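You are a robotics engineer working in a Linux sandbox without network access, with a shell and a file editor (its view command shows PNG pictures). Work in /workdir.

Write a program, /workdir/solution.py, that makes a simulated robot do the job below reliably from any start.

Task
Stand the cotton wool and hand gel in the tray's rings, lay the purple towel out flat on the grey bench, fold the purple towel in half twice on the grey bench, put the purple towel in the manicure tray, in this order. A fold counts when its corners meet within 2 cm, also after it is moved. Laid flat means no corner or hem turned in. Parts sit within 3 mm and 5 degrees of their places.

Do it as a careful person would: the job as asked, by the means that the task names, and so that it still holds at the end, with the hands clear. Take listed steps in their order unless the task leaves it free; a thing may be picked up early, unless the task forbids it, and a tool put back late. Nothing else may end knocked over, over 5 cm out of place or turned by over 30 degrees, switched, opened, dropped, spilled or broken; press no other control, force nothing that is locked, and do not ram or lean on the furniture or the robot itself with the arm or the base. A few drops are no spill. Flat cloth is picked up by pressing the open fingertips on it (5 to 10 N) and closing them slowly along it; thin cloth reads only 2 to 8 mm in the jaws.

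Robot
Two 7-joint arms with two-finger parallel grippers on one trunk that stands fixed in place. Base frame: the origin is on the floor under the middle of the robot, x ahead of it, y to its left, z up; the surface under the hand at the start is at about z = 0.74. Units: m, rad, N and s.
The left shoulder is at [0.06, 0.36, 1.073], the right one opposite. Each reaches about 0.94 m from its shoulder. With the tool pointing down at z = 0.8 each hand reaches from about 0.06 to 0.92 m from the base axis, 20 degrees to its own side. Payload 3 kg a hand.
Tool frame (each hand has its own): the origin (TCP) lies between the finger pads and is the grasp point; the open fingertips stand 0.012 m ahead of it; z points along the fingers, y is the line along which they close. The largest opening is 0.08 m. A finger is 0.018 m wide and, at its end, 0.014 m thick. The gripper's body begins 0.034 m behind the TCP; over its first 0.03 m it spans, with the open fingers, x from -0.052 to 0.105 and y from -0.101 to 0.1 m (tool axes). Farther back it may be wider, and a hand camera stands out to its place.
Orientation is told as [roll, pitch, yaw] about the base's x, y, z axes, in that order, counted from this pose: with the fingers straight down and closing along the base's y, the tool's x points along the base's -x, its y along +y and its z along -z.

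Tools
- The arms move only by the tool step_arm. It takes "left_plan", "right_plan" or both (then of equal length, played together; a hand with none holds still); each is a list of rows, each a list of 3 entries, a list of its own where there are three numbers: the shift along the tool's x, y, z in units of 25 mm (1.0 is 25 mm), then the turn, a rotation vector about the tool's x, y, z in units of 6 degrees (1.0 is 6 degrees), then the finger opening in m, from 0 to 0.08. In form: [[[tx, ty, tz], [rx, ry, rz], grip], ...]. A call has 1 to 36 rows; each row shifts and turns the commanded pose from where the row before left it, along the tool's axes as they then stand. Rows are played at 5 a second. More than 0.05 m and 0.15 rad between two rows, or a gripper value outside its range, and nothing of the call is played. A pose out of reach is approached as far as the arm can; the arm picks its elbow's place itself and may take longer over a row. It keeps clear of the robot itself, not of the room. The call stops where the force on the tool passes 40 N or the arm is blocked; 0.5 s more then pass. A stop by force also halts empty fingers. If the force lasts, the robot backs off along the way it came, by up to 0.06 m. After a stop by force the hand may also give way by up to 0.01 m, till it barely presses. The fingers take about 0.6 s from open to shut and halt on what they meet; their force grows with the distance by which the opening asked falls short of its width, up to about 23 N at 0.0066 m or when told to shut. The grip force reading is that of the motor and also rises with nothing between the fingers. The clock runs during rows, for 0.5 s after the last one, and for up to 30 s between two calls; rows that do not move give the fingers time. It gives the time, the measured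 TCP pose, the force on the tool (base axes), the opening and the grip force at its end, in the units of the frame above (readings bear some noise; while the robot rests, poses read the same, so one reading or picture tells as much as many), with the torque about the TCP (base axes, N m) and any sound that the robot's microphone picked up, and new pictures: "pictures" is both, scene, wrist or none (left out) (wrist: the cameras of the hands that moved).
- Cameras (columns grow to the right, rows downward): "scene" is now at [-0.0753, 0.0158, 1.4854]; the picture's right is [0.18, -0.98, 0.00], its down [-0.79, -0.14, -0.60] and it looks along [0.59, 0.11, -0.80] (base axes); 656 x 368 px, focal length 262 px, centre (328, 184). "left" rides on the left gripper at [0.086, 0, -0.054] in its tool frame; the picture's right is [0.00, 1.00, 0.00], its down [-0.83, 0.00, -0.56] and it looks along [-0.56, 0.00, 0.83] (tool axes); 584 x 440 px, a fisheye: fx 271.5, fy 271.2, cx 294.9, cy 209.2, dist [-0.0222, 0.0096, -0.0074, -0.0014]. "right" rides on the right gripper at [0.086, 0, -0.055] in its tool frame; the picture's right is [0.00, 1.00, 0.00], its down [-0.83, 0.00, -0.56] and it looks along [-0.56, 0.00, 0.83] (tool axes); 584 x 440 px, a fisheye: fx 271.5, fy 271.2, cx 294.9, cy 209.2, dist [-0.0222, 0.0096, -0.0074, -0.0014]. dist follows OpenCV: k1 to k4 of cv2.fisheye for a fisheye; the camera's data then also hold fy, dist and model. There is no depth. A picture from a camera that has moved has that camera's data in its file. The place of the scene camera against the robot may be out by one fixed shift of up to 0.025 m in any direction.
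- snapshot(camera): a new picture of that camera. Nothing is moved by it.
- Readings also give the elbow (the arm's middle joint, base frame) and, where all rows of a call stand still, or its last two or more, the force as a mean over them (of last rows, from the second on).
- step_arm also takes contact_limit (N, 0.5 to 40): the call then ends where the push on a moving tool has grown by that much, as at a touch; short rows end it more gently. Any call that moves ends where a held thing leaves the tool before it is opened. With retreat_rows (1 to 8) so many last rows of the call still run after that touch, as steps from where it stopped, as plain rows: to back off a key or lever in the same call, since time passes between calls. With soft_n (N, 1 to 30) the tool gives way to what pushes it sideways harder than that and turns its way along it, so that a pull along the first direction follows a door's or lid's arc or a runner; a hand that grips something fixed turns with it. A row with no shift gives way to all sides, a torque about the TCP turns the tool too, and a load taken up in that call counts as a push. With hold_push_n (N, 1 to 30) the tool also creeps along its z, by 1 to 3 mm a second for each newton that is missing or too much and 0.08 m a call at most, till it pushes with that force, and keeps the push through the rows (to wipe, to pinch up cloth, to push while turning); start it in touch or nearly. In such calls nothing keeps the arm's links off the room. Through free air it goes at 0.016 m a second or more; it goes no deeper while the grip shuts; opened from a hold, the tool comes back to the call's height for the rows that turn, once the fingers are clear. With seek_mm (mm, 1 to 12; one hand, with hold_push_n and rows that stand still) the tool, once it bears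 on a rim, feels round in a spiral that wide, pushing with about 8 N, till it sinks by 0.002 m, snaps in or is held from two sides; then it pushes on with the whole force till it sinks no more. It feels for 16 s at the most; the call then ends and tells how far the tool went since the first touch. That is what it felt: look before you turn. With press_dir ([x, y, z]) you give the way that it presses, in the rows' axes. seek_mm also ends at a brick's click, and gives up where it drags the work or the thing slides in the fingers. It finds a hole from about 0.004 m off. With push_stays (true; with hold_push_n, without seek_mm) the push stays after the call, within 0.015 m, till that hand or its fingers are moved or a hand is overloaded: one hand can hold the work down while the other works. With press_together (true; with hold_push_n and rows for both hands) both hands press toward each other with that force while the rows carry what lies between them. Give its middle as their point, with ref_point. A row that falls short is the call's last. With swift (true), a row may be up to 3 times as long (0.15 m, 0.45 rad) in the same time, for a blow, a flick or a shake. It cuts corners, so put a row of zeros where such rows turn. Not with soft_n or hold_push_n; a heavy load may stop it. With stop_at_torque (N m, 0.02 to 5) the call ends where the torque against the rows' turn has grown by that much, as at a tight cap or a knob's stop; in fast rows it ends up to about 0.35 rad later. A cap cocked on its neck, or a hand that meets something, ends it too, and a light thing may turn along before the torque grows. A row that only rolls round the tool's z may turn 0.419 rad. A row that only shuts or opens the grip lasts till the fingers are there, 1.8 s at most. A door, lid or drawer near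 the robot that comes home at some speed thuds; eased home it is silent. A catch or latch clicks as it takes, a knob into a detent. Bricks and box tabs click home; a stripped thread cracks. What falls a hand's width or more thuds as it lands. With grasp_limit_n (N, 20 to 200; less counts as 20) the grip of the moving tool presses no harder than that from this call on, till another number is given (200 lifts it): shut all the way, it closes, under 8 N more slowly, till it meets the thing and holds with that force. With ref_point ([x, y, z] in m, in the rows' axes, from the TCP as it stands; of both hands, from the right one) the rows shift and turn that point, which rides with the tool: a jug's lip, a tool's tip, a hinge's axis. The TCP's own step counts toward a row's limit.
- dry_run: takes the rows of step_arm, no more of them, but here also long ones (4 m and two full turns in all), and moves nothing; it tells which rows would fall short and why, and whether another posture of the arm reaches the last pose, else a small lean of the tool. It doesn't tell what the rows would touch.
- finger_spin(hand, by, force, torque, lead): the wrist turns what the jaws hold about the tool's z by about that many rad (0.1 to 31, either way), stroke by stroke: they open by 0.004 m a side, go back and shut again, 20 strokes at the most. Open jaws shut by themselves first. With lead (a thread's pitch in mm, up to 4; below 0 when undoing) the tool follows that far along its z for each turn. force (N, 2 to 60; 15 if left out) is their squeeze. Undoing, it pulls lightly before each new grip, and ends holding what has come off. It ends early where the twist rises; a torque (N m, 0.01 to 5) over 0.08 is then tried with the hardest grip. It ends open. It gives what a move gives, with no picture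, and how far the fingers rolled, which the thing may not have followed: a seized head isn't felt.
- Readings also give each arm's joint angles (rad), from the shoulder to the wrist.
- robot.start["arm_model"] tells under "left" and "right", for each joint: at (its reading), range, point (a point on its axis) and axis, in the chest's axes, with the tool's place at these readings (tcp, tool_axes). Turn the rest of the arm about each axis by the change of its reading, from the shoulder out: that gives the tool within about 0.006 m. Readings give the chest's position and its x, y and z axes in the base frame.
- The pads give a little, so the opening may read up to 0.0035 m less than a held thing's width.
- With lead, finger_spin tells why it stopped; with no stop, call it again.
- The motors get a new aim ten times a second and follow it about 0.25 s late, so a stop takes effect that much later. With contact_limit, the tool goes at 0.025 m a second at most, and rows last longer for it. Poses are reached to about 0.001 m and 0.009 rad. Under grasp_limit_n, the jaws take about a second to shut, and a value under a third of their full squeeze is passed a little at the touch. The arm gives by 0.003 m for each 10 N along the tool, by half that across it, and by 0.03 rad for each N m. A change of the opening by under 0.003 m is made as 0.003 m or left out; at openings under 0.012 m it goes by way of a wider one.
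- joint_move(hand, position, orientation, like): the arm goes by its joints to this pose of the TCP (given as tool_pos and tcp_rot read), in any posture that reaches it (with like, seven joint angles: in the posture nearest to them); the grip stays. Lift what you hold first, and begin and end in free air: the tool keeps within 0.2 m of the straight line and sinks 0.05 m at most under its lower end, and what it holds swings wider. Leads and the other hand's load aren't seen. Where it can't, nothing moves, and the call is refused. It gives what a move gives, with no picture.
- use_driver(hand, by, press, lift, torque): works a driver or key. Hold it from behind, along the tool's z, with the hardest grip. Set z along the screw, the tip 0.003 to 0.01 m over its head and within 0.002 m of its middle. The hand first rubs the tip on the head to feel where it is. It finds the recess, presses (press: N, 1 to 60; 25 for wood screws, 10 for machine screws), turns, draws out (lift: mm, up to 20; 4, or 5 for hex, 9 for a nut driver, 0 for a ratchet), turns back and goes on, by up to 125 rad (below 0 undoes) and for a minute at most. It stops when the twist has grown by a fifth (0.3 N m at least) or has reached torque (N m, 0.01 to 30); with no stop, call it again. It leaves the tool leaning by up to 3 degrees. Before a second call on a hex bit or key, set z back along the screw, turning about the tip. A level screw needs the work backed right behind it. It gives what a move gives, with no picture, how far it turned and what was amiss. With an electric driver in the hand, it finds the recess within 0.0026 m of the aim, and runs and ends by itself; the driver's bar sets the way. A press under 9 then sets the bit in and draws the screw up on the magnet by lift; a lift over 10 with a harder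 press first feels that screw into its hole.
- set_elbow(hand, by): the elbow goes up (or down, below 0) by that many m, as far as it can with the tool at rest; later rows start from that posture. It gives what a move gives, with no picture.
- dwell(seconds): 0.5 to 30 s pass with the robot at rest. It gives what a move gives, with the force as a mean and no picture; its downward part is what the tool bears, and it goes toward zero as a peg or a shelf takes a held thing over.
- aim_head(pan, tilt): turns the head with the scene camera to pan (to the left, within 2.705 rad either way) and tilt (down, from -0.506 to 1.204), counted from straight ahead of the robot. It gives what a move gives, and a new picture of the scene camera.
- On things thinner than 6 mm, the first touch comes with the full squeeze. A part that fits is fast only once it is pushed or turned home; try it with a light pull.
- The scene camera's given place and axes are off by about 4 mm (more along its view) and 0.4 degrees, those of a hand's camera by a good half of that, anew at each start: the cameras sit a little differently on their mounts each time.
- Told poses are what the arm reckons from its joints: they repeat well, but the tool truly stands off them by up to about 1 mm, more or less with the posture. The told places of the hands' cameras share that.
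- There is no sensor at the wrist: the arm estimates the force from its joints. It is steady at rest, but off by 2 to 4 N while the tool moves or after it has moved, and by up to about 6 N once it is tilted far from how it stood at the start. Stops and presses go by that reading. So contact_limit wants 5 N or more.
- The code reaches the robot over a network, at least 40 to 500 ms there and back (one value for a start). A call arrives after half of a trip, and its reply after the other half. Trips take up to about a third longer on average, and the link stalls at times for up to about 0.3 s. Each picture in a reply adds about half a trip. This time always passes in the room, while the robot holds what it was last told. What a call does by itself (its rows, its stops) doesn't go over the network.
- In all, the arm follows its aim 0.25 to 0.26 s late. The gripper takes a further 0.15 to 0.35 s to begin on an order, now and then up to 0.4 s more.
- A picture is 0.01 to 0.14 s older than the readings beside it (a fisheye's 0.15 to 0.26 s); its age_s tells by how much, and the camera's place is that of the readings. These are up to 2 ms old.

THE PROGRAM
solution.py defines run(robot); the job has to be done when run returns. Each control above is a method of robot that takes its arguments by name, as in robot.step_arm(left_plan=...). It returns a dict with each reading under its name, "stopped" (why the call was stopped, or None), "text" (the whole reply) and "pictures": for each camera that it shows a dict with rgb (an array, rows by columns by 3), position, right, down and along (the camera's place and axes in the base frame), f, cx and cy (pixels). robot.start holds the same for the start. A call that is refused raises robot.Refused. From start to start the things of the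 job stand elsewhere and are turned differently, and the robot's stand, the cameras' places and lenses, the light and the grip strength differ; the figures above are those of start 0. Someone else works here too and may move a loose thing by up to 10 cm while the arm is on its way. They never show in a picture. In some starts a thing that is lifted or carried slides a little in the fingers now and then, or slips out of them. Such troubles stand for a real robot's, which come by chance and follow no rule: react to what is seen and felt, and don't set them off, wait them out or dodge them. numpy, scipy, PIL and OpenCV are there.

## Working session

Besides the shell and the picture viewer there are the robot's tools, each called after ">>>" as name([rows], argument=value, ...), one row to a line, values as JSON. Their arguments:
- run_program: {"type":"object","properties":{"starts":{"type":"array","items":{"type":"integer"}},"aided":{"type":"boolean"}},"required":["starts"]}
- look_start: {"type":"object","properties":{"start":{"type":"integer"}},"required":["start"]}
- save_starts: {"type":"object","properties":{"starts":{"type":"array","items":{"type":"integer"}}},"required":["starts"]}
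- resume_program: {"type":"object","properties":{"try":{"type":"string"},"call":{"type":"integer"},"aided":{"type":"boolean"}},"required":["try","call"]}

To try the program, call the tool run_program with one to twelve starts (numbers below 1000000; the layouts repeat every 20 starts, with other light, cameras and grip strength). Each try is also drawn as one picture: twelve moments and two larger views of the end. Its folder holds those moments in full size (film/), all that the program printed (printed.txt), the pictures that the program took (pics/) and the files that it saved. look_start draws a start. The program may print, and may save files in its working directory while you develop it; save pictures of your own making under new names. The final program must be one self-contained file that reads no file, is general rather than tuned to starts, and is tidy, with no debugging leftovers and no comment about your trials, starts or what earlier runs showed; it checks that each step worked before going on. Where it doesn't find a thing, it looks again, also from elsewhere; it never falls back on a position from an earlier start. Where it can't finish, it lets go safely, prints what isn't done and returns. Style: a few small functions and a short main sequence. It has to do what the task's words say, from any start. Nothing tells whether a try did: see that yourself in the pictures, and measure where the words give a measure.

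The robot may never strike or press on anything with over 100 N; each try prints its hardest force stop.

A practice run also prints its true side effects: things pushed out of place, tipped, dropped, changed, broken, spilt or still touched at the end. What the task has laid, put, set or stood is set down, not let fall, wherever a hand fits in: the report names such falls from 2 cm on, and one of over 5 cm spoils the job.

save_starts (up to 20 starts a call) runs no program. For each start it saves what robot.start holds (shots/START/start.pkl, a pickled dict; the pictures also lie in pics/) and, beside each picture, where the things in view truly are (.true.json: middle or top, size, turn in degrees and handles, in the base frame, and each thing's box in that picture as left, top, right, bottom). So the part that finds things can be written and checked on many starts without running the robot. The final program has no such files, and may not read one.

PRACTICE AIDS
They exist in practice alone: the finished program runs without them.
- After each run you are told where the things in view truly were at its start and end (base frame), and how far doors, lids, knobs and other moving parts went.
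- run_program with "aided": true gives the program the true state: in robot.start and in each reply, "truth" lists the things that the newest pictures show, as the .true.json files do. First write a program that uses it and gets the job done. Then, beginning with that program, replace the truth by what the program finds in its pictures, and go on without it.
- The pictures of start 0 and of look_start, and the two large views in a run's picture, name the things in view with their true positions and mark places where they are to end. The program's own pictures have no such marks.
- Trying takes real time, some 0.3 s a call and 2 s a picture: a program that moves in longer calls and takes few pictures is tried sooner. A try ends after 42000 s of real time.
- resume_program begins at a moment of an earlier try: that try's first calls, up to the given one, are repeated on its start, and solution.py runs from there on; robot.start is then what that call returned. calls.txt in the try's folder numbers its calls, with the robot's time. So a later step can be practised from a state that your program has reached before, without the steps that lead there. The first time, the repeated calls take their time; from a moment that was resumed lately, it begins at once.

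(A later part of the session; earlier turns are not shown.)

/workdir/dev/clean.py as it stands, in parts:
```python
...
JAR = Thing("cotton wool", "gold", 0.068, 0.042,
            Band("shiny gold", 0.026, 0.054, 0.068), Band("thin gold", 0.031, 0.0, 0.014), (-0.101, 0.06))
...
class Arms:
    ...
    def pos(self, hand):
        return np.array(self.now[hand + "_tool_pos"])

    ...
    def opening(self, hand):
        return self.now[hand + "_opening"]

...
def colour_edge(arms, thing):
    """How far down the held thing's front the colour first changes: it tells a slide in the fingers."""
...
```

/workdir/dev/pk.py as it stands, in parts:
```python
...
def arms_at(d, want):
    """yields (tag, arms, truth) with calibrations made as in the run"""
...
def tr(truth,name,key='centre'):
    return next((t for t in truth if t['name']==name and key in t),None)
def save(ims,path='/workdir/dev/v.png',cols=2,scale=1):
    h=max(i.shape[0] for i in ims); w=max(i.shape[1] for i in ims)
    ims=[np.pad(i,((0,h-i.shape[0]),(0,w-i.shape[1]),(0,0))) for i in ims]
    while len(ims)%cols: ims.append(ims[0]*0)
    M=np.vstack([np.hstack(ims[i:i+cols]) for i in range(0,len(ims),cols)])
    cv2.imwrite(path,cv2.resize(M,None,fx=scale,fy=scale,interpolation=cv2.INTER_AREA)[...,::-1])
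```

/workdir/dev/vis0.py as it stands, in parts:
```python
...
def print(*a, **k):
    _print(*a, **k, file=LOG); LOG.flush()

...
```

>>> run_program(starts=[240,241,242,243,244,245,246,247,248,249,250,251], aided=true)

```text
start 240: the program ran to its end; ended at 221 s after 85 calls; force stops 1, the hardest at 40 N; side effects: none; picture: runs/030_start240/film.png
truly, at the start (base frame, m): manicure tray middle [0.489, 0.246, 0.75], turned -5.0 degrees; cotton wool jar middle [0.528, 0.495, 0.774], turned -118.0 degrees; hand gel bottle middle [0.429, 0.487, 0.784], turned -101.0 degrees; purple towel middle [0.497, -0.038, 0.761], its own corners [[0.565, -0.018, 0.743], [0.523, 0.059, 0.743], [0.428, 0.069, 0.744], [0.375, -0.159, 0.754]], 31% lying open; grey bench top [0.647, -0.31, 0.74], turned 90.0 degrees; manicure tray top [0.532, 0.242, 0.744], turned 175.0 degrees; green lacquer bottle middle [0.676, -0.39, 0.774], turned -90.0 degrees; red lacquer bottle middle [0.741, -0.39, 0.774], turned -90.0 degrees; yellow powder jar middle [0.611, -0.39, 0.761], turned -90.0 degrees; black powder jar middle [0.546, -0.39, 0.761], turned -90.0 degrees; orange lacquer bottle middle [0.676, -0.455, 0.774], turned -90.0 degrees; blue lacquer bottle middle [0.741, -0.455, 0.774], turned -90.0 degrees; beige powder jar middle [0.611, -0.455, 0.761], turned -90.0 degrees; purple powder jar middle [0.546, -0.455, 0.761], turned -90.0 degrees; stepped side middle [0.639, -0.519, 0.801], turned -90.0 degrees
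truly, at the end (base frame, m): manicure tray middle [0.488, 0.246, 0.75], turned -5.0 degrees; cotton wool jar middle [0.393, 0.314, 0.778], turned -117.0 degrees; hand gel bottle middle [0.383, 0.196, 0.788], turned -101.0 degrees; purple towel middle [0.522, 0.238, 0.756], its own corners [[0.576, 0.119, 0.759], [0.567, 0.13, 0.765], [0.57, 0.132, 0.747], [0.569, 0.128, 0.753]], 27% lying open; grey bench top [0.647, -0.31, 0.74], turned 90.0 degrees; manicure tray top [0.532, 0.242, 0.744], turned 175.0 degrees; purple powder jar middle [0.546, -0.455, 0.761], turned -90.0 degrees; black powder jar middle [0.546, -0.39, 0.761], turned -90.0 degrees; beige powder jar middle [0.611, -0.455, 0.761], turned -90.0 degrees; stepped side middle [0.639, -0.519, 0.801], turned -90.0 degrees; yellow powder jar middle [0.611, -0.39, 0.761], turned -90.0 degrees; stepped side middle [0.639, -0.571, 0.801], turned -90.0 degrees; slotted block middle [0.639, -0.545, 0.748], turned -90.0 degrees; orange lacquer bottle middle [0.676, -0.455, 0.774], turned -90.0 degrees; silver glitter pot middle [0.551, -0.665, 0.753], turned -90.0 degrees; green lacquer bottle middle [0.676, -0.39, 0.774], turned -90.0 degrees

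start 241: the program ran to its end; ended at 232 s after 85 calls; force stops 0; side effects: none; picture: runs/030_start241/film.png
truly, at the start (base frame, m): manicure tray middle [0.558, 0.272, 0.75], turned -90.0 degrees; cotton wool jar middle [0.533, 0.51, 0.774], turned -100.0 degrees; hand gel bottle middle [0.43, 0.478, 0.784], turned -105.0 degrees; purple towel middle [0.51, -0.133, 0.76], its own corners [[0.564, -0.098, 0.743], [0.498, -0.03, 0.743], [0.402, -0.053, 0.745], [0.455, -0.313, 0.753]], 35% lying open; grey bench top [0.647, -0.31, 0.74], turned 90.0 degrees; manicure tray top [0.559, 0.228, 0.744], turned 90.0 degrees; yellow powder jar middle [0.611, -0.39, 0.761], turned -90.0 degrees; black powder jar middle [0.546, -0.39, 0.761], turned -90.0 degrees; green lacquer bottle middle [0.676, -0.39, 0.774], turned -90.0 degrees; red lacquer bottle middle [0.741, -0.39, 0.774], turned -90.0 degrees; beige powder jar middle [0.611, -0.455, 0.761], turned -90.0 degrees; purple powder jar middle [0.546, -0.455, 0.761], turned -90.0 degrees; orange lacquer bottle middle [0.676, -0.455, 0.774], turned -90.0 degrees; blue lacquer bottle middle [0.741, -0.455, 0.774], turned -90.0 degrees; stepped side middle [0.639, -0.519, 0.801], turned -90.0 degrees; stepped side middle [0.639, -0.571, 0.801], turned -90.0 degrees
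truly, at the end (base frame, m): manicure tray middle [0.558, 0.272, 0.75], turned -90.0 degrees; cotton wool jar middle [0.617, 0.373, 0.778], turned -100.0 degrees; hand gel bottle middle [0.499, 0.371, 0.788], turned -106.0 degrees; purple towel middle [0.558, 0.226, 0.756], its own corners [[0.667, 0.288, 0.765], [0.651, 0.296, 0.768], [0.66, 0.29, 0.747], [0.661, 0.292, 0.757]], 27% lying open; grey bench top [0.647, -0.31, 0.74], turned 90.0 degrees; manicure tray top [0.559, 0.228, 0.744], turned 90.0 degrees; purple powder jar middle [0.546, -0.455, 0.761], turned -90.0 degrees; black powder jar middle [0.546, -0.39, 0.761], turned -90.0 degrees; beige powder jar middle [0.611, -0.455, 0.761], turned -90.0 degrees; stepped side middle [0.639, -0.519, 0.801], turned -90.0 degrees; yellow powder jar middle [0.611, -0.39, 0.761], turned -90.0 degrees; stepped side middle [0.639, -0.571, 0.801], turned -90.0 degrees; slotted block middle [0.639, -0.545, 0.748], turned -90.0 degrees; orange lacquer bottle middle [0.676, -0.455, 0.774], turned -90.0 degrees; silver glitter pot middle [0.551, -0.665, 0.753], turned -90.0 degrees; green lacquer bottle middle [0.676, -0.39, 0.774], turned -90.0 degrees

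start 242: the program ran to its end; ended at 233 s after 83 calls; force stops 0; side effects: none; picture: runs/030_start242/film.png
truly, at the start (base frame, m): manicure tray middle [0.559, 0.149, 0.75], turned -6.0 degrees; cotton wool jar middle [0.524, 0.376, 0.774], turned -89.0 degrees; hand gel bottle middle [0.403, 0.398, 0.784], turned -96.0 degrees; purple towel middle [0.475, -0.217, 0.762], its own corners [[0.537, -0.193, 0.743], [0.488, -0.113, 0.743], [0.378, -0.127, 0.752], [0.401, -0.388, 0.753]], 33% lying open; grey bench top [0.647, -0.41, 0.74], turned 90.0 degrees; manicure tray top [0.602, 0.144, 0.744], turned 174.0 degrees; black powder jar middle [0.546, -0.49, 0.761], turned -90.0 degrees; yellow powder jar middle [0.611, -0.49, 0.761], turned -90.0 degrees; green lacquer bottle middle [0.676, -0.49, 0.774], turned -90.0 degrees; purple powder jar middle [0.546, -0.555, 0.761], turned -90.0 degrees; beige powder jar middle [0.611, -0.555, 0.761], turned -90.0 degrees; red lacquer bottle middle [0.741, -0.49, 0.774], turned -90.0 degrees; orange lacquer bottle middle [0.676, -0.555, 0.774], turned -90.0 degrees; stepped side middle [0.639, -0.619, 0.801], turned -90.0 degrees; blue lacquer bottle middle [0.741, -0.555, 0.774], turned -90.0 degrees
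truly, at the end (base frame, m): manicure tray middle [0.559, 0.149, 0.75], turned -6.0 degrees; cotton wool jar middle [0.466, 0.22, 0.778], turned -90.0 degrees; hand gel bottle middle [0.453, 0.102, 0.788], turned -96.0 degrees; purple towel middle [0.596, 0.146, 0.755], its own corners [[0.647, 0.032, 0.761], [0.642, 0.045, 0.769], [0.654, 0.038, 0.747], [0.652, 0.033, 0.757]], 26% lying open; grey bench top [0.647, -0.41, 0.74], turned 90.0 degrees; manicure tray top [0.602, 0.144, 0.744], turned 174.0 degrees; black powder jar middle [0.546, -0.49, 0.761], turned -90.0 degrees; purple powder jar middle [0.546, -0.555, 0.761], turned -90.0 degrees; yellow powder jar middle [0.611, -0.49, 0.761], turned -90.0 degrees; beige powder jar middle [0.611, -0.555, 0.761], turned -90.0 degrees; green lacquer bottle middle [0.676, -0.49, 0.774], turned -90.0 degrees; stepped side middle [0.639, -0.619, 0.801], turned -90.0 degrees; orange lacquer bottle middle [0.676, -0.555, 0.774], turned -90.0 degrees; stepped side middle [0.639, -0.671, 0.801], turned -90.0 degrees; slotted block middle [0.639, -0.645, 0.748], turned -90.0 degrees; red lacquer bottle middle [0.741, -0.49, 0.774], turned -90.0 degrees

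start 243: the program ran to its end; ended at 190 s after 76 calls; force stops 0; side effects: none; picture: runs/030_start243/film.png
truly, at the start (base frame, m): manicure tray middle [0.504, 0.308, 0.75], turned -96.0 degrees; cotton wool jar middle [0.5, 0.557, 0.774], turned -74.0 degrees; hand gel bottle middle [0.411, 0.505, 0.784], turned -104.0 degrees; purple towel middle [0.499, -0.025, 0.761], its own corners [[0.56, 0.004, 0.743], [0.517, 0.081, 0.743], [0.413, 0.075, 0.745], [0.415, -0.188, 0.753]], 33% lying open; grey bench top [0.647, -0.26, 0.74], turned 90.0 degrees; manicure tray top [0.5, 0.265, 0.744], turned 84.0 degrees; green lacquer bottle middle [0.676, -0.34, 0.774], turned -90.0 degrees; yellow powder jar middle [0.611, -0.34, 0.761], turned -90.0 degrees; red lacquer bottle middle [0.741, -0.34, 0.774], turned -90.0 degrees; black powder jar middle [0.546, -0.34, 0.761], turned -90.0 degrees; orange lacquer bottle middle [0.676, -0.405, 0.774], turned -90.0 degrees; beige powder jar middle [0.611, -0.405, 0.761], turned -90.0 degrees; blue lacquer bottle middle [0.741, -0.405, 0.774], turned -90.0 degrees; purple powder jar middle [0.546, -0.405, 0.761], turned -90.0 degrees; stepped side middle [0.639, -0.469, 0.801], turned -90.0 degrees; slotted block middle [0.639, -0.495, 0.748], turned -90.0 degrees
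truly, at the end (base frame, m): manicure tray middle [0.504, 0.307, 0.75], turned -96.0 degrees; cotton wool jar middle [0.573, 0.4, 0.778], turned -73.0 degrees; hand gel bottle middle [0.455, 0.413, 0.788], turned -104.0 degrees; purple towel middle [0.495, 0.254, 0.757], its own corners [[0.616, 0.298, 0.754], [0.603, 0.302, 0.764], [0.602, 0.298, 0.747], [0.601, 0.298, 0.753]], 26% lying open; grey bench top [0.647, -0.26, 0.74], turned 90.0 degrees; manicure tray top [0.499, 0.264, 0.744], turned 84.0 degrees; purple powder jar middle [0.546, -0.405, 0.761], turned -90.0 degrees; stepped side middle [0.639, -0.469, 0.801], turned -90.0 degrees; stepped side middle [0.639, -0.521, 0.801], turned -90.0 degrees; beige powder jar middle [0.611, -0.405, 0.761], turned -90.0 degrees; black powder jar middle [0.546, -0.34, 0.761], turned -90.0 degrees; silver glitter pot middle [0.551, -0.615, 0.753], turned -90.0 degrees; slotted block middle [0.639, -0.495, 0.748], turned -90.0 degrees; yellow powder jar middle [0.611, -0.34, 0.761], turned -90.0 degrees; orange lacquer bottle middle [0.676, -0.405, 0.774], turned -90.0 degrees; gold glitter pot middle [0.551, -0.685, 0.753], turned -90.0 degrees

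start 244: the program ran to its end; ended at 194 s after 75 calls; force stops 0; side effects: none; picture: runs/030_start244/film.png
truly, at the start (base frame, m): manicure tray middle [0.477, 0.251, 0.75], turned -93.0 degrees; cotton wool jar middle [0.539, 0.506, 0.774], turned -76.0 degrees; hand gel bottle middle [0.425, 0.469, 0.784], turned -102.0 degrees; purple towel middle [0.506, -0.052, 0.761], its own corners [[0.56, -0.017, 0.743], [0.492, 0.046, 0.743], [0.395, 0.027, 0.748], [0.457, -0.232, 0.75]], 33% lying open; grey bench top [0.647, -0.31, 0.74], turned 90.0 degrees; manicure tray top [0.475, 0.208, 0.744], turned 87.0 degrees; black powder jar middle [0.546, -0.39, 0.761], turned -90.0 degrees; yellow powder jar middle [0.611, -0.39, 0.761], turned -90.0 degrees; green lacquer bottle middle [0.676, -0.39, 0.774], turned -90.0 degrees; purple powder jar middle [0.546, -0.455, 0.761], turned -90.0 degrees; beige powder jar middle [0.611, -0.455, 0.761], turned -90.0 degrees; red lacquer bottle middle [0.741, -0.39, 0.774], turned -90.0 degrees
truly, at the end (base frame, m): manicure tray middle [0.477, 0.251, 0.75], turned -93.0 degrees; cotton wool jar middle [0.541, 0.348, 0.778], turned -75.0 degrees; hand gel bottle middle [0.422, 0.355, 0.788], turned -102.0 degrees; purple towel middle [0.472, 0.201, 0.756], its own corners [[0.587, 0.254, 0.759], [0.575, 0.259, 0.765], [0.583, 0.256, 0.747], [0.583, 0.257, 0.754]], 26% lying open; grey bench top [0.647, -0.31, 0.74], turned 90.0 degrees; manicure tray top [0.474, 0.208, 0.744], turned 87.0 degrees; purple powder jar middle [0.546, -0.455, 0.761], turned -90.0 degrees; black powder jar middle [0.546, -0.39, 0.761], turned -90.0 degrees; beige powder jar middle [0.611, -0.455, 0.761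], turned -90.0 degrees; stepped side middle [0.639, -0.519, 0.801], turned -90.0 degrees; yellow powder jar middle [0.611, -0.39, 0.761], turned -90.0 degrees; stepped side middle [0.639, -0.571, 0.801], turned -90.0 degrees; slotted block middle [0.639, -0.545, 0.748], turned -90.0 degrees; orange lacquer bottle middle [0.676, -0.455, 0.774], turned -90.0 degrees; silver glitter pot middle [0.551, -0.665, 0.753], turned -90.0 degrees; green lacquer bottle middle [0.676, -0.39, 0.774], turned -90.0 degrees

start 245: the program ran to its end; ended at 247 s after 100 calls; force stops 0; side effects: none; picture: runs/030_start245/film.png
truly, at the start (base frame, m): manicure tray middle [0.454, 0.253, 0.75], turned -174.0 degrees; cotton wool jar middle [0.509, 0.51, 0.774], turned -90.0 degrees; hand gel bottle middle [0.419, 0.483, 0.784], turned -100.0 degrees; purple towel middle [0.456, -0.129, 0.76], its own corners [[0.514, -0.091, 0.743], [0.459, -0.02, 0.743], [0.356, -0.043, 0.744], [0.395, -0.303, 0.752]], 34% lying open; grey bench top [0.647, -0.31, 0.74], turned 90.0 degrees; manicure tray top [0.411, 0.248, 0.744], turned 6.0 degrees; yellow powder jar middle [0.611, -0.39, 0.761], turned -90.0 degrees; green lacquer bottle middle [0.676, -0.39, 0.774], turned -90.0 degrees; black powder jar middle [0.546, -0.39, 0.761], turned -90.0 degrees; red lacquer bottle middle [0.741, -0.39, 0.774], turned -90.0 degrees; beige powder jar middle [0.611, -0.455, 0.761], turned -90.0 degrees; orange lacquer bottle middle [0.676, -0.455, 0.774], turned -90.0 degrees; purple powder jar middle [0.546, -0.455, 0.761], turned -90.0 degrees; blue lacquer bottle middle [0.741, -0.455, 0.774], turned -90.0 degrees; stepped side middle [0.639, -0.519, 0.801],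 turned -90.0 degrees
truly, at the end (base frame, m): manicure tray middle [0.454, 0.253, 0.75], turned -174.0 degrees; cotton wool jar middle [0.559, 0.203, 0.778], turned -89.0 degrees; hand gel bottle middle [0.545, 0.323, 0.788], turned -101.0 degrees; purple towel middle [0.402, 0.242, 0.756], its own corners [[0.478, 0.14, 0.761], [0.476, 0.151, 0.767], [0.479, 0.148, 0.747], [0.474, 0.145, 0.754]], 26% lying open; grey bench top [0.647, -0.31, 0.74], turned 90.0 degrees; manicure tray top [0.41, 0.248, 0.744], turned 6.0 degrees; purple powder jar middle [0.546, -0.455, 0.761], turned -90.0 degrees; black powder jar middle [0.546, -0.39, 0.761], turned -90.0 degrees; beige powder jar middle [0.611, -0.455, 0.761], turned -90.0 degrees; stepped side middle [0.639, -0.519, 0.801], turned -90.0 degrees; yellow powder jar middle [0.611, -0.39, 0.761], turned -90.0 degrees; stepped side middle [0.639, -0.571, 0.801], turned -90.0 degrees; slotted block middle [0.639, -0.545, 0.748], turned -90.0 degrees; orange lacquer bottle middle [0.676, -0.455, 0.774], turned -90.0 degrees; silver glitter pot middle [0.551, -0.665, 0.753], turned -90.0 degrees; green lacquer bottle middle [0.676, -0.39, 0.774], turned -90.0 degrees

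start 246: the program ran to its end; ended at 184 s after 77 calls; force stops 0; side effects: none; picture: runs/030_start246/film.png
truly, at the start (base frame, m): manicure tray middle [0.557, 0.162, 0.75], turned -89.0 degrees; cotton wool jar middle [0.534, 0.401, 0.774], turned -88.0 degrees; hand gel bottle middle [0.409, 0.373, 0.784], turned -86.0 degrees; purple towel middle [0.527, -0.268, 0.761], its own corners [[0.584, -0.23, 0.743], [0.516, -0.168, 0.743], [0.412, -0.191, 0.761], [0.474, -0.444, 0.753]], 33% lying open; grey bench top [0.647, -0.41, 0.74], turned 90.0 degrees; manicure tray top [0.557, 0.119, 0.744], turned 91.0 degrees; black powder jar middle [0.546, -0.49, 0.761], turned -90.0 degrees; yellow powder jar middle [0.611, -0.49, 0.761], turned -90.0 degrees; green lacquer bottle middle [0.676, -0.49, 0.774], turned -90.0 degrees; purple powder jar middle [0.546, -0.555, 0.761], turned -90.0 degrees; beige powder jar middle [0.611, -0.555, 0.761], turned -90.0 degrees; red lacquer bottle middle [0.741, -0.49, 0.774], turned -90.0 degrees; orange lacquer bottle middle [0.676, -0.555, 0.774], turned -90.0 degrees
truly, at the end (base frame, m): manicure tray middle [0.557, 0.162, 0.75], turned -89.0 degrees; cotton wool jar middle [0.616, 0.263, 0.778], turned -88.0 degrees; hand gel bottle middle [0.495, 0.262, 0.788], turned -86.0 degrees; purple towel middle [0.559, 0.109, 0.757], its own corners [[0.677, 0.161, 0.76], [0.662, 0.167, 0.766], [0.664, 0.158, 0.747], [0.664, 0.16, 0.754]], 26% lying open; grey bench top [0.647, -0.41, 0.74], turned 90.0 degrees; manicure tray top [0.557, 0.119, 0.744], turned 91.0 degrees; black powder jar middle [0.546, -0.49, 0.761], turned -90.0 degrees; purple powder jar middle [0.546, -0.555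, 0.761], turned -90.0 degrees; yellow powder jar middle [0.611, -0.49, 0.761], turned -90.0 degrees; beige powder jar middle [0.611, -0.555, 0.761], turned -90.0 degrees; green lacquer bottle middle [0.676, -0.49, 0.774], turned -90.0 degrees; stepped side middle [0.639, -0.619, 0.801], turned -90.0 degrees; orange lacquer bottle middle [0.676, -0.555, 0.774], turned -90.0 degrees; stepped side middle [0.639, -0.671, 0.801], turned -90.0 degrees; slotted block middle [0.639, -0.645, 0.748], turned -90.0 degrees; red lacquer bottle middle [0.741, -0.49, 0.774], turned -90.0 degrees

start 247: the program ran to its end; ended at 191 s after 77 calls; force stops 0; side effects: none; picture: runs/030_start247/film.png
truly, at the start (base frame, m): manicure tray middle [0.534, 0.255, 0.75], turned -101.0 degrees; cotton wool jar middle [0.536, 0.497, 0.774], turned -87.0 degrees; hand gel bottle middle [0.429, 0.493, 0.784], turned -103.0 degrees; purple towel middle [0.536, -0.093, 0.761], its own corners [[0.589, -0.059, 0.743], [0.521, 0.012, 0.743], [0.431, -0.01, 0.744], [0.477, -0.269, 0.753]], 36% lying open; grey bench top [0.647, -0.31, 0.74], turned 90.0 degrees; manicure tray top [0.526, 0.212, 0.744], turned 79.0 degrees; black powder jar middle [0.546, -0.39, 0.761], turned -90.0 degrees; yellow powder jar middle [0.611, -0.39, 0.761], turned -90.0 degrees; green lacquer bottle middle [0.676, -0.39, 0.774], turned -90.0 degrees; purple powder jar middle [0.546, -0.455, 0.761], turned -90.0 degrees; beige powder jar middle [0.611, -0.455, 0.761], turned -90.0 degrees; red lacquer bottle middle [0.741, -0.39, 0.774], turned -90.0 degrees; orange lacquer bottle middle [0.676, -0.455, 0.774], turned -90.0 degrees; stepped side middle [0.639, -0.519, 0.801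], turned -90.0 degrees; blue lacquer bottle middle [0.741, -0.455, 0.774], turned -90.0 degrees
truly, at the end (base frame, m): manicure tray middle [0.534, 0.255, 0.75], turned -101.0 degrees; cotton wool jar middle [0.611, 0.342, 0.778], turned -88.0 degrees; hand gel bottle middle [0.494, 0.365, 0.788], turned -103.0 degrees; purple towel middle [0.519, 0.21, 0.756], its own corners [[0.633, 0.256, 0.759], [0.625, 0.27, 0.764], [0.628, 0.263, 0.747], [0.629, 0.261, 0.755]], 27% lying open; grey bench top [0.647, -0.31, 0.74], turned 90.0 degrees; manicure tray top [0.526, 0.212, 0.744], turned 79.0 degrees; purple powder jar middle [0.546, -0.455, 0.761], turned -90.0 degrees; black powder jar middle [0.546, -0.39, 0.761], turned -90.0 degrees; beige powder jar middle [0.611, -0.455, 0.761], turned -90.0 degrees; stepped side middle [0.639, -0.519, 0.801], turned -90.0 degrees; yellow powder jar middle [0.611, -0.39, 0.761], turned -90.0 degrees; stepped side middle [0.639, -0.571, 0.801], turned -90.0 degrees; slotted block middle [0.639, -0.545, 0.748], turned -90.0 degrees; orange lacquer bottle middle [0.676, -0.455, 0.774], turned -90.0 degrees; silver glitter pot middle [0.551, -0.665, 0.753], turned -90.0 degrees; green lacquer bottle middle [0.676, -0.39, 0.774], turned -90.0 degrees

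start 248: the program ran to its end; ended at 202 s after 77 calls; force stops 0; side effects: none; picture: runs/030_start248/film.png
truly, at the start (base frame, m): manicure tray middle [0.497, 0.242, 0.75], turned -81.0 degrees; cotton wool jar middle [0.497, 0.507, 0.774], turned -90.0 degrees; hand gel bottle middle [0.431, 0.455, 0.784], turned -81.0 degrees; purple towel middle [0.455, -0.073, 0.763], its own corners [[0.521, -0.054, 0.743], [0.478, 0.028, 0.743], [0.355, 0.023, 0.745], [0.354, -0.227, 0.753]], 34% lying open; grey bench top [0.647, -0.31, 0.74], turned 90.0 degrees; manicure tray top [0.504, 0.199, 0.744], turned 99.0 degrees; green lacquer bottle middle [0.676, -0.39, 0.774], turned -90.0 degrees; yellow powder jar middle [0.611, -0.39, 0.761], turned -90.0 degrees; red lacquer bottle middle [0.741, -0.39, 0.774], turned -90.0 degrees; black powder jar middle [0.546, -0.39, 0.761], turned -90.0 degrees; orange lacquer bottle middle [0.676, -0.455, 0.774], turned -90.0 degrees; beige powder jar middle [0.611, -0.455, 0.761], turned -90.0 degrees; blue lacquer bottle middle [0.741, -0.455, 0.774], turned -90.0 degrees; purple powder jar middle [0.546, -0.455, 0.761], turned -90.0 degrees; stepped side middle [0.639, -0.519, 0.801], turned -90.0 degrees
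truly, at the end (base frame, m): manicure tray middle [0.497, 0.242, 0.75], turned -81.0 degrees; cotton wool jar middle [0.54, 0.351, 0.778], turned -91.0 degrees; hand gel bottle middle [0.423, 0.332, 0.788], turned -81.0 degrees; purple towel middle [0.505, 0.194, 0.756], its own corners [[0.604, 0.276, 0.758], [0.592, 0.271, 0.765], [0.601, 0.269, 0.747], [0.603, 0.267, 0.753]], 26% lying open; grey bench top [0.647, -0.31, 0.74], turned 90.0 degrees; manicure tray top [0.504, 0.199, 0.744], turned 99.0 degrees; purple powder jar middle [0.546, -0.455, 0.761], turned -90.0 degrees; black powder jar middle [0.546, -0.39, 0.761], turned -90.0 degrees; beige powder jar middle [0.611, -0.455, 0.761], turned -90.0 degrees; stepped side middle [0.639, -0.519, 0.801], turned -90.0 degrees; yellow powder jar middle [0.611, -0.39, 0.761], turned -90.0 degrees; stepped side middle [0.639, -0.571, 0.801], turned -90.0 degrees; slotted block middle [0.639, -0.545, 0.748], turned -90.0 degrees; orange lacquer bottle middle [0.676, -0.455, 0.774], turned -90.0 degrees; silver glitter pot middle [0.551, -0.665, 0.753], turned -90.0 degrees; green lacquer bottle middle [0.676, -0.39, 0.774], turned -90.0 degrees

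start 249: the program ran to its end; ended at 226 s after 75 calls; force stops 0; side effects: none; picture: runs/030_start249/film.png
truly, at the start (base frame, m): manicure tray middle [0.438, 0.243, 0.75], turned -93.0 degrees; cotton wool jar middle [0.508, 0.446, 0.774], turned -94.0 degrees; hand gel bottle middle [0.418, 0.471, 0.784], turned -61.0 degrees; purple towel middle [0.476, -0.068, 0.761], its own corners [[0.529, -0.029, 0.743], [0.46, 0.031, 0.743], [0.362, 0.008, 0.746], [0.431, -0.247, 0.751]], 33% lying open; grey bench top [0.647, -0.31, 0.74], turned 90.0 degrees; manicure tray top [0.436, 0.199, 0.744], turned 87.0 degrees; black powder jar middle [0.546, -0.39, 0.761], turned -90.0 degrees; yellow powder jar middle [0.611, -0.39, 0.761], turned -90.0 degrees; green lacquer bottle middle [0.676, -0.39, 0.774], turned -90.0 degrees; purple powder jar middle [0.546, -0.455, 0.761], turned -90.0 degrees; beige powder jar middle [0.611, -0.455, 0.761], turned -90.0 degrees; red lacquer bottle middle [0.741, -0.39, 0.774], turned -90.0 degrees; orange lacquer bottle middle [0.676, -0.455, 0.774], turned -90.0 degrees; stepped side middle [0.639, -0.519, 0.801], turned -90.0 degrees; blue lacquer bottle middle [0.741, -0.455, 0.774], turned -90.0 degrees
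truly, at the end (base frame, m): manicure tray middle [0.438, 0.242, 0.75], turned -93.0 degrees; cotton wool jar middle [0.502, 0.339, 0.778], turned -94.0 degrees; hand gel bottle middle [0.382, 0.345, 0.788], turned -62.0 degrees; purple towel middle [0.432, 0.193, 0.756], its own corners [[0.546, 0.248, 0.759], [0.532, 0.251, 0.766], [0.539, 0.249, 0.747], [0.54, 0.249, 0.753]], 26% lying open; grey bench top [0.647, -0.31, 0.74], turned 90.0 degrees; manicure tray top [0.436, 0.199, 0.744], turned 87.0 degrees; purple powder jar middle [0.546, -0.455, 0.761], turned -90.0 degrees; black powder jar middle [0.546, -0.39, 0.761], turned -90.0 degrees; beige powder jar middle [0.611, -0.455, 0.761], turned -90.0 degrees; stepped side middle [0.639, -0.519, 0.801], turned -90.0 degrees; yellow powder jar middle [0.611, -0.39, 0.761], turned -90.0 degrees; stepped side middle [0.639, -0.571, 0.801], turned -90.0 degrees; slotted block middle [0.639, -0.545, 0.748], turned -90.0 degrees; orange lacquer bottle middle [0.676, -0.455, 0.774], turned -90.0 degrees; silver glitter pot middle [0.551, -0.665, 0.753], turned -90.0 degrees; green lacquer bottle middle [0.676, -0.39, 0.774], turned -90.0 degrees

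start 250: the program ran to its end; ended at 188 s after 75 calls; force stops 0; side effects: none; picture: runs/030_start250/film.png
truly, at the start (base frame, m): manicure tray middle [0.464, 0.257, 0.75], turned -99.0 degrees; cotton wool jar middle [0.504, 0.5, 0.774], turned -93.0 degrees; hand gel bottle middle [0.411, 0.483, 0.784], turned -97.0 degrees; purple towel middle [0.486, -0.085, 0.761], its own corners [[0.553, -0.063, 0.743], [0.502, 0.017, 0.743], [0.419, 0.034, 0.758], [0.378, -0.227, 0.752]], 33% lying open; grey bench top [0.647, -0.31, 0.74], turned 90.0 degrees; manicure tray top [0.457, 0.214, 0.744], turned 81.0 degrees; black powder jar middle [0.546, -0.39, 0.761], turned -90.0 degrees; yellow powder jar middle [0.611, -0.39, 0.761], turned -90.0 degrees; green lacquer bottle middle [0.676, -0.39, 0.774], turned -90.0 degrees; red lacquer bottle middle [0.741, -0.39, 0.774], turned -90.0 degrees; purple powder jar middle [0.546, -0.455, 0.761], turned -90.0 degrees; beige powder jar middle [0.611, -0.455, 0.761], turned -90.0 degrees; orange lacquer bottle middle [0.676, -0.455, 0.774], turned -90.0 degrees; blue lacquer bottle middle [0.741, -0.455, 0.774], turned -90.0 degrees
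truly, at the end (base frame, m): manicure tray middle [0.464, 0.257, 0.75], turned -99.0 degrees; cotton wool jar middle [0.538, 0.348, 0.778], turned -94.0 degrees; hand gel bottle middle [0.419, 0.365, 0.788], turned -97.0 degrees; purple towel middle [0.458, 0.208, 0.756], its own corners [[0.581, 0.255, 0.754], [0.574, 0.259, 0.764], [0.564, 0.255, 0.747], [0.564, 0.253, 0.753]], 27% lying open; grey bench top [0.647, -0.31, 0.74], turned 90.0 degrees; manicure tray top [0.457, 0.214, 0.744], turned 81.0 degrees; purple powder jar middle [0.546, -0.455, 0.761], turned -90.0 degrees; black powder jar middle [0.546, -0.39, 0.761], turned -90.0 degrees; beige powder jar middle [0.611, -0.455, 0.761], turned -90.0 degrees; stepped side middle [0.639, -0.519, 0.801], turned -90.0 degrees; yellow powder jar middle [0.611, -0.39, 0.761], turned -90.0 degrees; stepped side middle [0.639, -0.571, 0.801], turned -90.0 degrees; slotted block middle [0.639, -0.545, 0.748], turned -90.0 degrees; orange lacquer bottle middle [0.676, -0.455, 0.774], turned -90.0 degrees; silver glitter pot middle [0.551, -0.665, 0.753], turned -90.0 degrees; green lacquer bottle middle [0.676, -0.39, 0.774], turned -90.0 degrees

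start 251: the program ran to its end; ended at 352 s after 152 calls; force stops 0; side effects: none; picture: runs/030_start251/film.png
truly, at the start (base frame, m): manicure tray middle [0.438, 0.243, 0.75], turned -88.0 degrees; cotton wool jar middle [0.527, 0.471, 0.774], turned -106.0 degrees; hand gel bottle middle [0.409, 0.493, 0.784], turned -85.0 degrees; purple towel middle [0.459, -0.07, 0.764], its own corners [[0.51, -0.03, 0.743], [0.436, 0.026, 0.743], [0.338, -0.01, 0.744], [0.409, -0.241, 0.754]], 32% lying open; grey bench top [0.647, -0.31, 0.74], turned 90.0 degrees; manicure tray top [0.439, 0.2, 0.744], turned 92.0 degrees; black powder jar middle [0.546, -0.39, 0.761], turned -90.0 degrees; yellow powder jar middle [0.611, -0.39, 0.761], turned -90.0 degrees; green lacquer bottle middle [0.676, -0.39, 0.774], turned -90.0 degrees; purple powder jar middle [0.546, -0.455, 0.761], turned -90.0 degrees; beige powder jar middle [0.611, -0.455, 0.761], turned -90.0 degrees; red lacquer bottle middle [0.741, -0.39, 0.774], turned -90.0 degrees; orange lacquer bottle middle [0.676, -0.455, 0.774], turned -90.0 degrees; blue lacquer bottle middle [0.741, -0.455, 0.774], turned -90.0 degrees; stepped side middle [0.639, -0.519, 0.801], turned -90.0 degrees; slotted block middle [0.639, -0.545, 0.748], turned -90.0 degrees
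truly, at the end (base frame, m): manicure tray middle [0.442, 0.247, 0.75], turned -88.0 degrees; cotton wool jar middle [0.499, 0.348, 0.778], turned -98.0 degrees; hand gel bottle middle [0.38, 0.346, 0.788], turned -85.0 degrees; purple towel middle [0.442, 0.203, 0.756], its own corners [[0.547, 0.276, 0.759], [0.535, 0.272, 0.766], [0.533, 0.278, 0.747], [0.543, 0.273, 0.754]], 26% lying open; grey bench top [0.647, -0.31, 0.74], turned 90.0 degrees; manicure tray top [0.443, 0.203, 0.744], turned 92.0 degrees; purple powder jar middle [0.546, -0.455, 0.761], turned -90.0 degrees; black powder jar middle [0.546, -0.39, 0.761], turned -90.0 degrees; beige powder jar middle [0.611, -0.455, 0.761], turned -90.0 degrees; stepped side middle [0.639, -0.519, 0.801], turned -90.0 degrees; yellow powder jar middle [0.611, -0.39, 0.761], turned -90.0 degrees; stepped side middle [0.639, -0.571, 0.801], turned -90.0 degrees; slotted block middle [0.639, -0.545, 0.748], turned -90.0 degrees; orange lacquer bottle middle [0.676, -0.455, 0.774], turned -90.0 degrees; silver glitter pot middle [0.551, -0.665, 0.753], turned -90.0 degrees; green lacquer bottle middle [0.676, -0.39, 0.774], turned -90.0 degrees
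```

```bash
cd /workdir && for d in runs/030_start*; do echo "$d $(grep -c SETBACK $d/log.txt) $(tail -1 $d/log.txt | cut -c1-220) $(cat $d/printed.txt | head -2)"; done; cat runs/030_start251/log.txt | cut -c1-200; echo; grep -n "STOP\|SETBACK\|REACH" runs/030_start24*/log.txt | cut -c1-200
```

```text
runs/030_start240 0 END 220s cot(393 314 778 t0) han(383 196 788 t0) man(488 246 750 t0) open 0.27 top 51 z 19 25 7 13 d01 14 d23 4 d03 11 d12 3 MAX 14 | 576 119 rel -9 11, -6 13, -7 9 
runs/030_start241 2 END 232s cot(617 373 778 t0) han(499 371 788 t0) man(558 272 750 t0) open 0.27 top 46 z 25 28 7 17 d01 17 d23 2 d03 7 d12 10 MAX 17 | 667 288 rel -16 8, -7 2, -6 4 
runs/030_start242 0 END 232s cot(466 220 778 t0) han(453 102 788 t0) man(559 149 750 t0) open 0.26 top 45 z 21 29 7 17 d01 13 d23 5 d03 5 d12 13 MAX 15 | 647 32 rel -5 13, 7 6, 5 1 
runs/030_start243 0 END 190s cot(573 400 778 t0) han(455 413 788 t0) man(504 307 750 t0) open 0.26 top 48 z 14 24 7 13 d01 13 d23 1 d03 15 d12 4 MAX 15 | 616 298 rel -13 4, -14 0, -15 0 
runs/030_start244 0 END 194s cot(541 348 778 t0) han(422 355 788 t0) man(477 251 750 t0) open 0.26 top 46 z 19 25 7 14 d01 13 d23 1 d03 5 d12 8 MAX 13 | 587 254 rel -12 5, -4 2, -4 3 
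runs/030_start245 2 END 247s cot(559 203 778 t0) han(545 323 788 t0) man(454 253 750 t0) open 0.26 top 48 z 21 27 7 14 d01 11 d23 5 d03 6 d12 4 MAX 11 | 478 140 rel -2 11, 1 8, -4 5 
runs/030_start246 0 END 183s cot(616 263 778 t0) han(495 262 788 t0) man(557 162 750 t0) open 0.26 top 46 z 20 26 7 14 d01 16 d23 2 d03 13 d12 9 MAX 16 | 677 161 rel -15 6, -13 -3, -13 -1 
runs/030_start247 0 END 190s cot(611 342 778 t0) han(494 365 788 t0) man(534 255 750 t0) open 0.27 top 45 z 19 24 7 15 d01 16 d23 2 d03 6 d12 7 MAX 16 | 633 256 rel -8 14, -5 7, -4 5 
runs/030_start248 0 END 202s cot(540 351 778 t0) han(423 332 788 t0) man(497 242 750 t0) open 0.26 top 47 z 18 25 7 13 d01 13 d23 2 d03 9 d12 9 MAX 13 | 604 276 rel -12 -5, -3 -7, -1 -9 
runs/030_start249 0 END 225s cot(502 339 778 t0) han(382 345 788 t0) man(438 242 750 t0) open 0.26 top 45 z 19 26 7 13 d01 14 d23 1 d03 6 d12 7 MAX 14 | 546 248 rel -14 3, -7 1, -6 1 
runs/030_start250 0 END 188s cot(538 348 778 t0) han(419 365 788 t0) man(464 257 750 t0) open 0.27 top 47 z 14 24 7 13 d01 8 d23 2 d03 17 d12 10 MAX 17 | 581 255 rel -7 4, -17 0, -17 -2 
runs/030_start251 7 END 351s cot(499 348 778 t0) han(380 346 788 t0) man(442 247 750 t0) open 0.26 top 50 z 19 26 7 14 d01 12 d23 11 d03 5 d12 6 MAX 14 | 547 276 rel -12 -4, -14 2, -4 -3 
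  4 take SETBACK the cotton wool has been moved
6 15s let_go cot(621 452 774 t0) han(409 493 784 t0) man(438 243 750 t0)
12 32s take o 52.0 yaw 0
  19 carry SETBACK the cotton wool slipped
  STOP 20 let_go the force on the tool changed by as much as was asked
22 49s let_go cot(596 432 774 t0) han(409 493 784 t0) man(438 243 750 t0)
28 63s take o 52.0 yaw 0
  34 carry SETBACK the cotton wool slipped
  STOP 35 let_go the force on the tool changed by as much as was asked
37 79s let_go cot(597 432 774 t0) han(409 493 784 t0) man(438 243 750 t0)
43 93s take o 52.0 yaw 0
  49 carry SETBACK the cotton wool slipped
  STOP 50 let_go the force on the tool changed by as much as was asked
52 108s let_go cot(597 433 774 t0) han(409 493 784 t0) man(438 243 750 t0)
58 122s take o 51.8 yaw -0
  64 carry SETBACK the cotton wool slipped
  STOP 65 let_go the force on the tool changed by as much as was asked
67 138s let_go cot(598 434 774 t0) han(409 493 784 t0) man(438 243 750 t0)
73 152s take o 52.0 yaw 0
78 158s carry n 5 slid -1
  STOP 79 seat the force on the tool changed by as much as was asked
  STOP 80 seat it sank and bears again, or is held from two sides
81 173s seat at -5 2 12
89 192s take o 31.9 yaw 0
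94 198s carry n 5 slid -1
  STOP 95 seat the force on the tool changed by as much as was asked
96 203s seat at 0 0 6
98 207s stand_things cot(499 348 778 t0) han(380 346 788 t0) man(442 247 750 t0)
99 211s free_lane -108 mounts -1 -4 -15 / -13 21 10
104 223s pinch o 45 49
108 238s lay_flat open 1.00 top 14 z 5 4 3 6 d01 277 d23 268 d03 435 d12 436 MAX 515 | 321 -246 rel 2 277, 438 271, 435 3
109 241s lies_as True size 439 278 deg 0 blunt 7 1 0 3 err -4 0, 0 -2, -2 -1, -2 -1
114 252s pinch o 43 43
117 260s fold_lengthwise open 0.52 top 26 z 14 4 3 22 d01 17 d23 13 d03 430 d12 435 MAX 443 | 333 27 rel -13 -12, 422 6, 430 -5
118 264s lies_as True size 458 142 deg 1 blunt 6 5 3 6 err 3 8, -1 -132, 2 -126, 1 7
122 271s pinch o 74
125 280s fold_across open 0.27 top 48 z 12 21 3 9 d01 11 d23 10 d03 10 d12 10 MAX 18 | 765 35 rel -9 -7, -18 -1, -9 -6
126 282s lies_as True size 231 143 deg 3 blunt 7 3 1 1 err -215 -4, -194 -146, 14 -131, 1 -5
128 289s look_at_stack 542 -41 deg 3 size 260 145
132 297s slide_stack open 0.26 top 46 z 12 21 3 9 d01 10 d23 9 d03 11 d12 10 MAX 17 | 854 271 rel -9 -6, -17 1, -10 -5
134 302s look_at_stack 624 212 deg -2 size 258 144
  STOP 137 pinch the held thing left the tool
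  137 pinch SETBACK stopped in row 2 (left hand): the held thing left the tool; the comman
  137 draw_in SETBACK stopped in row 2 (left hand): the held thing left the tool; the comman
140 315s let_go cot(499 348 778 t0) han(380 346 788 t0) man(442 247 750 t0)
142 322s look_at_stack 631 210 deg -1 size 256 144
146 332s pinch o 185
149 343s draw_in open 0.26 top 50 z 19 26 7 14 d01 12 d23 11 d03 5 d12 6 MAX 14 | 547 276 rel -12 -4, -14 2, -4 -3
151 349s look_at_stack 327 194 deg 4 size 261 146
END 351s cot(499 348 778 t0) han(380 346 788 t0) man(442 247 750 t0) open 0.26 top 50 z 19 26 7 14 d01 12 d23 11 d03 5 d12 6 MAX 14 | 547 276 rel -12 -4, -14 2, -4 -3

runs/030_start240/log.txt:3:  STOP 15 seat the force on the tool passed its limit at 40 N (the readings
runs/030_start240/log.txt:7:  STOP 35 seat the force on the tool changed by as much as was asked
runs/030_start241/log.txt:21:  STOP 70 pinch the held thing left the tool
runs/030_start241/log.txt:22:  70 pinch SETBACK stopped in row 5 (left hand): the held thing left the tool; the comman
runs/030_start241/log.txt:23:  70 draw_in SETBACK stopped in row 5 (left hand): the held thing left the tool; the comman
runs/030_start242/log.txt:3:  STOP 13 seat the force on the tool changed by as much as was asked
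runs/030_start242/log.txt:7:  STOP 33 seat the force on the tool changed by as much as was asked
runs/030_start244/log.txt:6:  STOP 26 seat the force on the tool changed by as much as was asked
runs/030_start245/log.txt:24:  STOP 85 pinch the held thing left the tool
runs/030_start245/log.txt:25:  85 pinch SETBACK stopped in row 2 (left hand): the held thing left the tool; the comman
runs/030_start245/log.txt:26:  85 draw_in SETBACK stopped in row 2 (left hand): the held thing left the tool; the comman
runs/030_start248/log.txt:6:  STOP 28 seat the force on the tool changed by as much as was asked
```

```bash
cd /workdir && cat dev/pk.py && cat runs/030_start240/log.txt | head -9 | cut -c1-200 && sed -n 10,22p runs/030_start251/calls.txt | cut -c1-200; ls dev/*.py | tr '\n' ' '
```

```text
# helper: load the stream of shots of a run
import pickle, numpy as np, cv2
exec(open('/workdir/dev/clean.py').read())
def shots(d):
    f=open(f'/workdir/runs/{d}/shots.pk','rb')
    while True:
        try: yield pickle.load(f)
        except EOFError: return
class R0: pass
def arms_at(d, want):
    """yields (tag, arms, truth) with calibrations made as in the run"""
    r=R0(); r.start={}; A=Arms(r)
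    for tag,pics,truth,rd in shots(d):
        A.now=dict(rd,pictures=pics)
        fn=tag.split()[1]
        if 'left' in pics and 'left' not in A.grey: A.picture('left')
        if fn=='free_lane' and 'right' not in A.grey: A.picture('right')
        if want(tag): yield tag,A,truth
def tr(truth,name,key='centre'):
    return next((t for t in truth if t['name']==name and key in t),None)
def save(ims,path='/workdir/dev/v.png',cols=2,scale=1):
    h=max(i.shape[0] for i in ims); w=max(i.shape[1] for i in ims)
    ims=[np.pad(i,((0,h-i.shape[0]),(0,w-i.shape[1]),(0,0))) for i in ims]
    while len(ims)%cols: ims.append(ims[0]*0)
    M=np.vstack([np.hstack(ims[i:i+cols]) for i in range(0,len(ims),cols)])
    cv2.imwrite(path,cv2.resize(M,None,fx=scale,fy=scale,interpolation=cv2.INTER_AREA)[...,::-1])
6 19s take o 51.8 yaw -140
14 29s carry n 8 slid 1
  STOP 15 seat the force on the tool passed its limit at 40 N (the readings
16 33s seat at 1 0 3
24 58s take o 31.8 yaw 40
34 72s carry n 10 slid 0
  STOP 35 seat the force on the tool changed by as much as was asked
36 76s seat at 0 0 4
38 81s stand_things cot(393 314 778 t0) han(383 196 788 t0) man(488 246 750 t0)
10 26.8 s step_arm
11 30.5 s step_arm
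12 32.9 s step_arm
13 34.2 s step_arm
14 35.5 s step_arm
15 36.8 s step_arm
16 38.1 s step_arm
17 39.4 s step_arm
18 40.7 s step_arm
19 43.0 s step_arm
20 46.2 s step_arm
21 48.0 s step_arm
22 49.7 s step_arm
dev/L.py dev/base.py dev/clean.py dev/cloth1.py dev/cloth2.py dev/cloth3.py dev/cloth4.py dev/cloth5.py dev/cloth6.py dev/crop.py dev/e1.py dev/e10.py dev/e11.py dev/e12.py dev/e13.py dev/e14.py dev/e15.py dev/e2.py dev/e3.py dev/e4.py dev/e5.py dev/e6.py dev/e7.py dev/e8.py dev/e9.py dev/ed.py dev/fake.py dev/fake2.py dev/lay.py dev/lib0.py dev/lib1.py dev/mont.py dev/p1_geo.py dev/p2_arms.py dev/p3_see.py dev/p4_stand.py dev/p5_towel.py dev/p6_main.py dev/pk.py dev/sh.py dev/shots.py dev/stand1.py dev/t1.py dev/t10.py dev/t11.py dev/t12.py dev/t13.py dev/t14.py dev/t15.py dev/t16.py dev/t17.py dev/t18.py dev/t19.py dev/t2.py dev/t20.py dev/t21.py dev/t22.py dev/t23.py dev/t24.py dev/t25.py dev/t26.py dev/t27.py dev/t28.py dev/t29.py dev/t3.py dev/t30.py dev/t31.py dev/t32.py dev/t33.py dev/t34.py dev/t35.py dev/t4.py dev/t5.py dev/t6.py dev/t7.py dev/t8.py dev/t9.py dev/vis0.py dev/vis1.py dev/vis2.py dev/wrap.py dev/x0.py dev/x1.py dev/x2.py dev/x3.py dev/x4.py dev/xx.py 
```

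```bash
cd /workdir && cat > dev/t40.py <<'E'
import sys
exec(open('/workdir/dev/pk.py').read())
d=sys.argv[1]; lo,hi=int(sys.argv[2]),int(sys.argv[3]); ims=[]
for tag,A,truth in arms_at(d,lambda t: lo<=int(t.split()[0])<=hi):
    if 'left' not in A.now['pictures']: continue
    t=tr(truth,'cotton wool jar')
    print(tag, 'edge %.1f'%(colour_edge(A,JAR)*1000), 'open %.1f'%(A.opening('left')*1000), np.round(A.pos('left'),3), t and (np.round(np.array(t['centre'])-A.pos('left'),4), t['tilt']))
    ims.append(A.now['pictures']['left']['rgb'][100:,120:480])
save(ims,cols=4)
E
python3 dev/t40.py 030_start251 12 19
```

```text
12 take edge 13.0 open 52.0 [0.62  0.452 0.781] (array([ 0.0014,  0.0008, -0.0072]), 0)
13 carry edge 13.0 open 52.0 [0.62  0.453 0.809] (array([ 0.0009,  0.0002, -0.007 ]), 0)
14 carry edge 13.5 open 52.0 [0.595 0.431 0.81 ] (array([ 0.0009,  0.0003, -0.0078]), 0)
15 carry edge 13.0 open 52.0 [0.569 0.409 0.809] (array([ 0.0008,  0.001 , -0.0071]), 0)
16 carry edge 13.0 open 52.0 [0.544 0.389 0.809] (array([ 0.0009,  0.0004, -0.0067]), 0)
17 carry edge 13.0 open 52.0 [0.519 0.366 0.809] (array([ 0.0007,  0.0009, -0.0073]), 0)
18 carry edge 5.0 open 52.0 [0.493 0.345 0.809] (array([ 0.0006,  0.    , -0.0077]), 0)
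```

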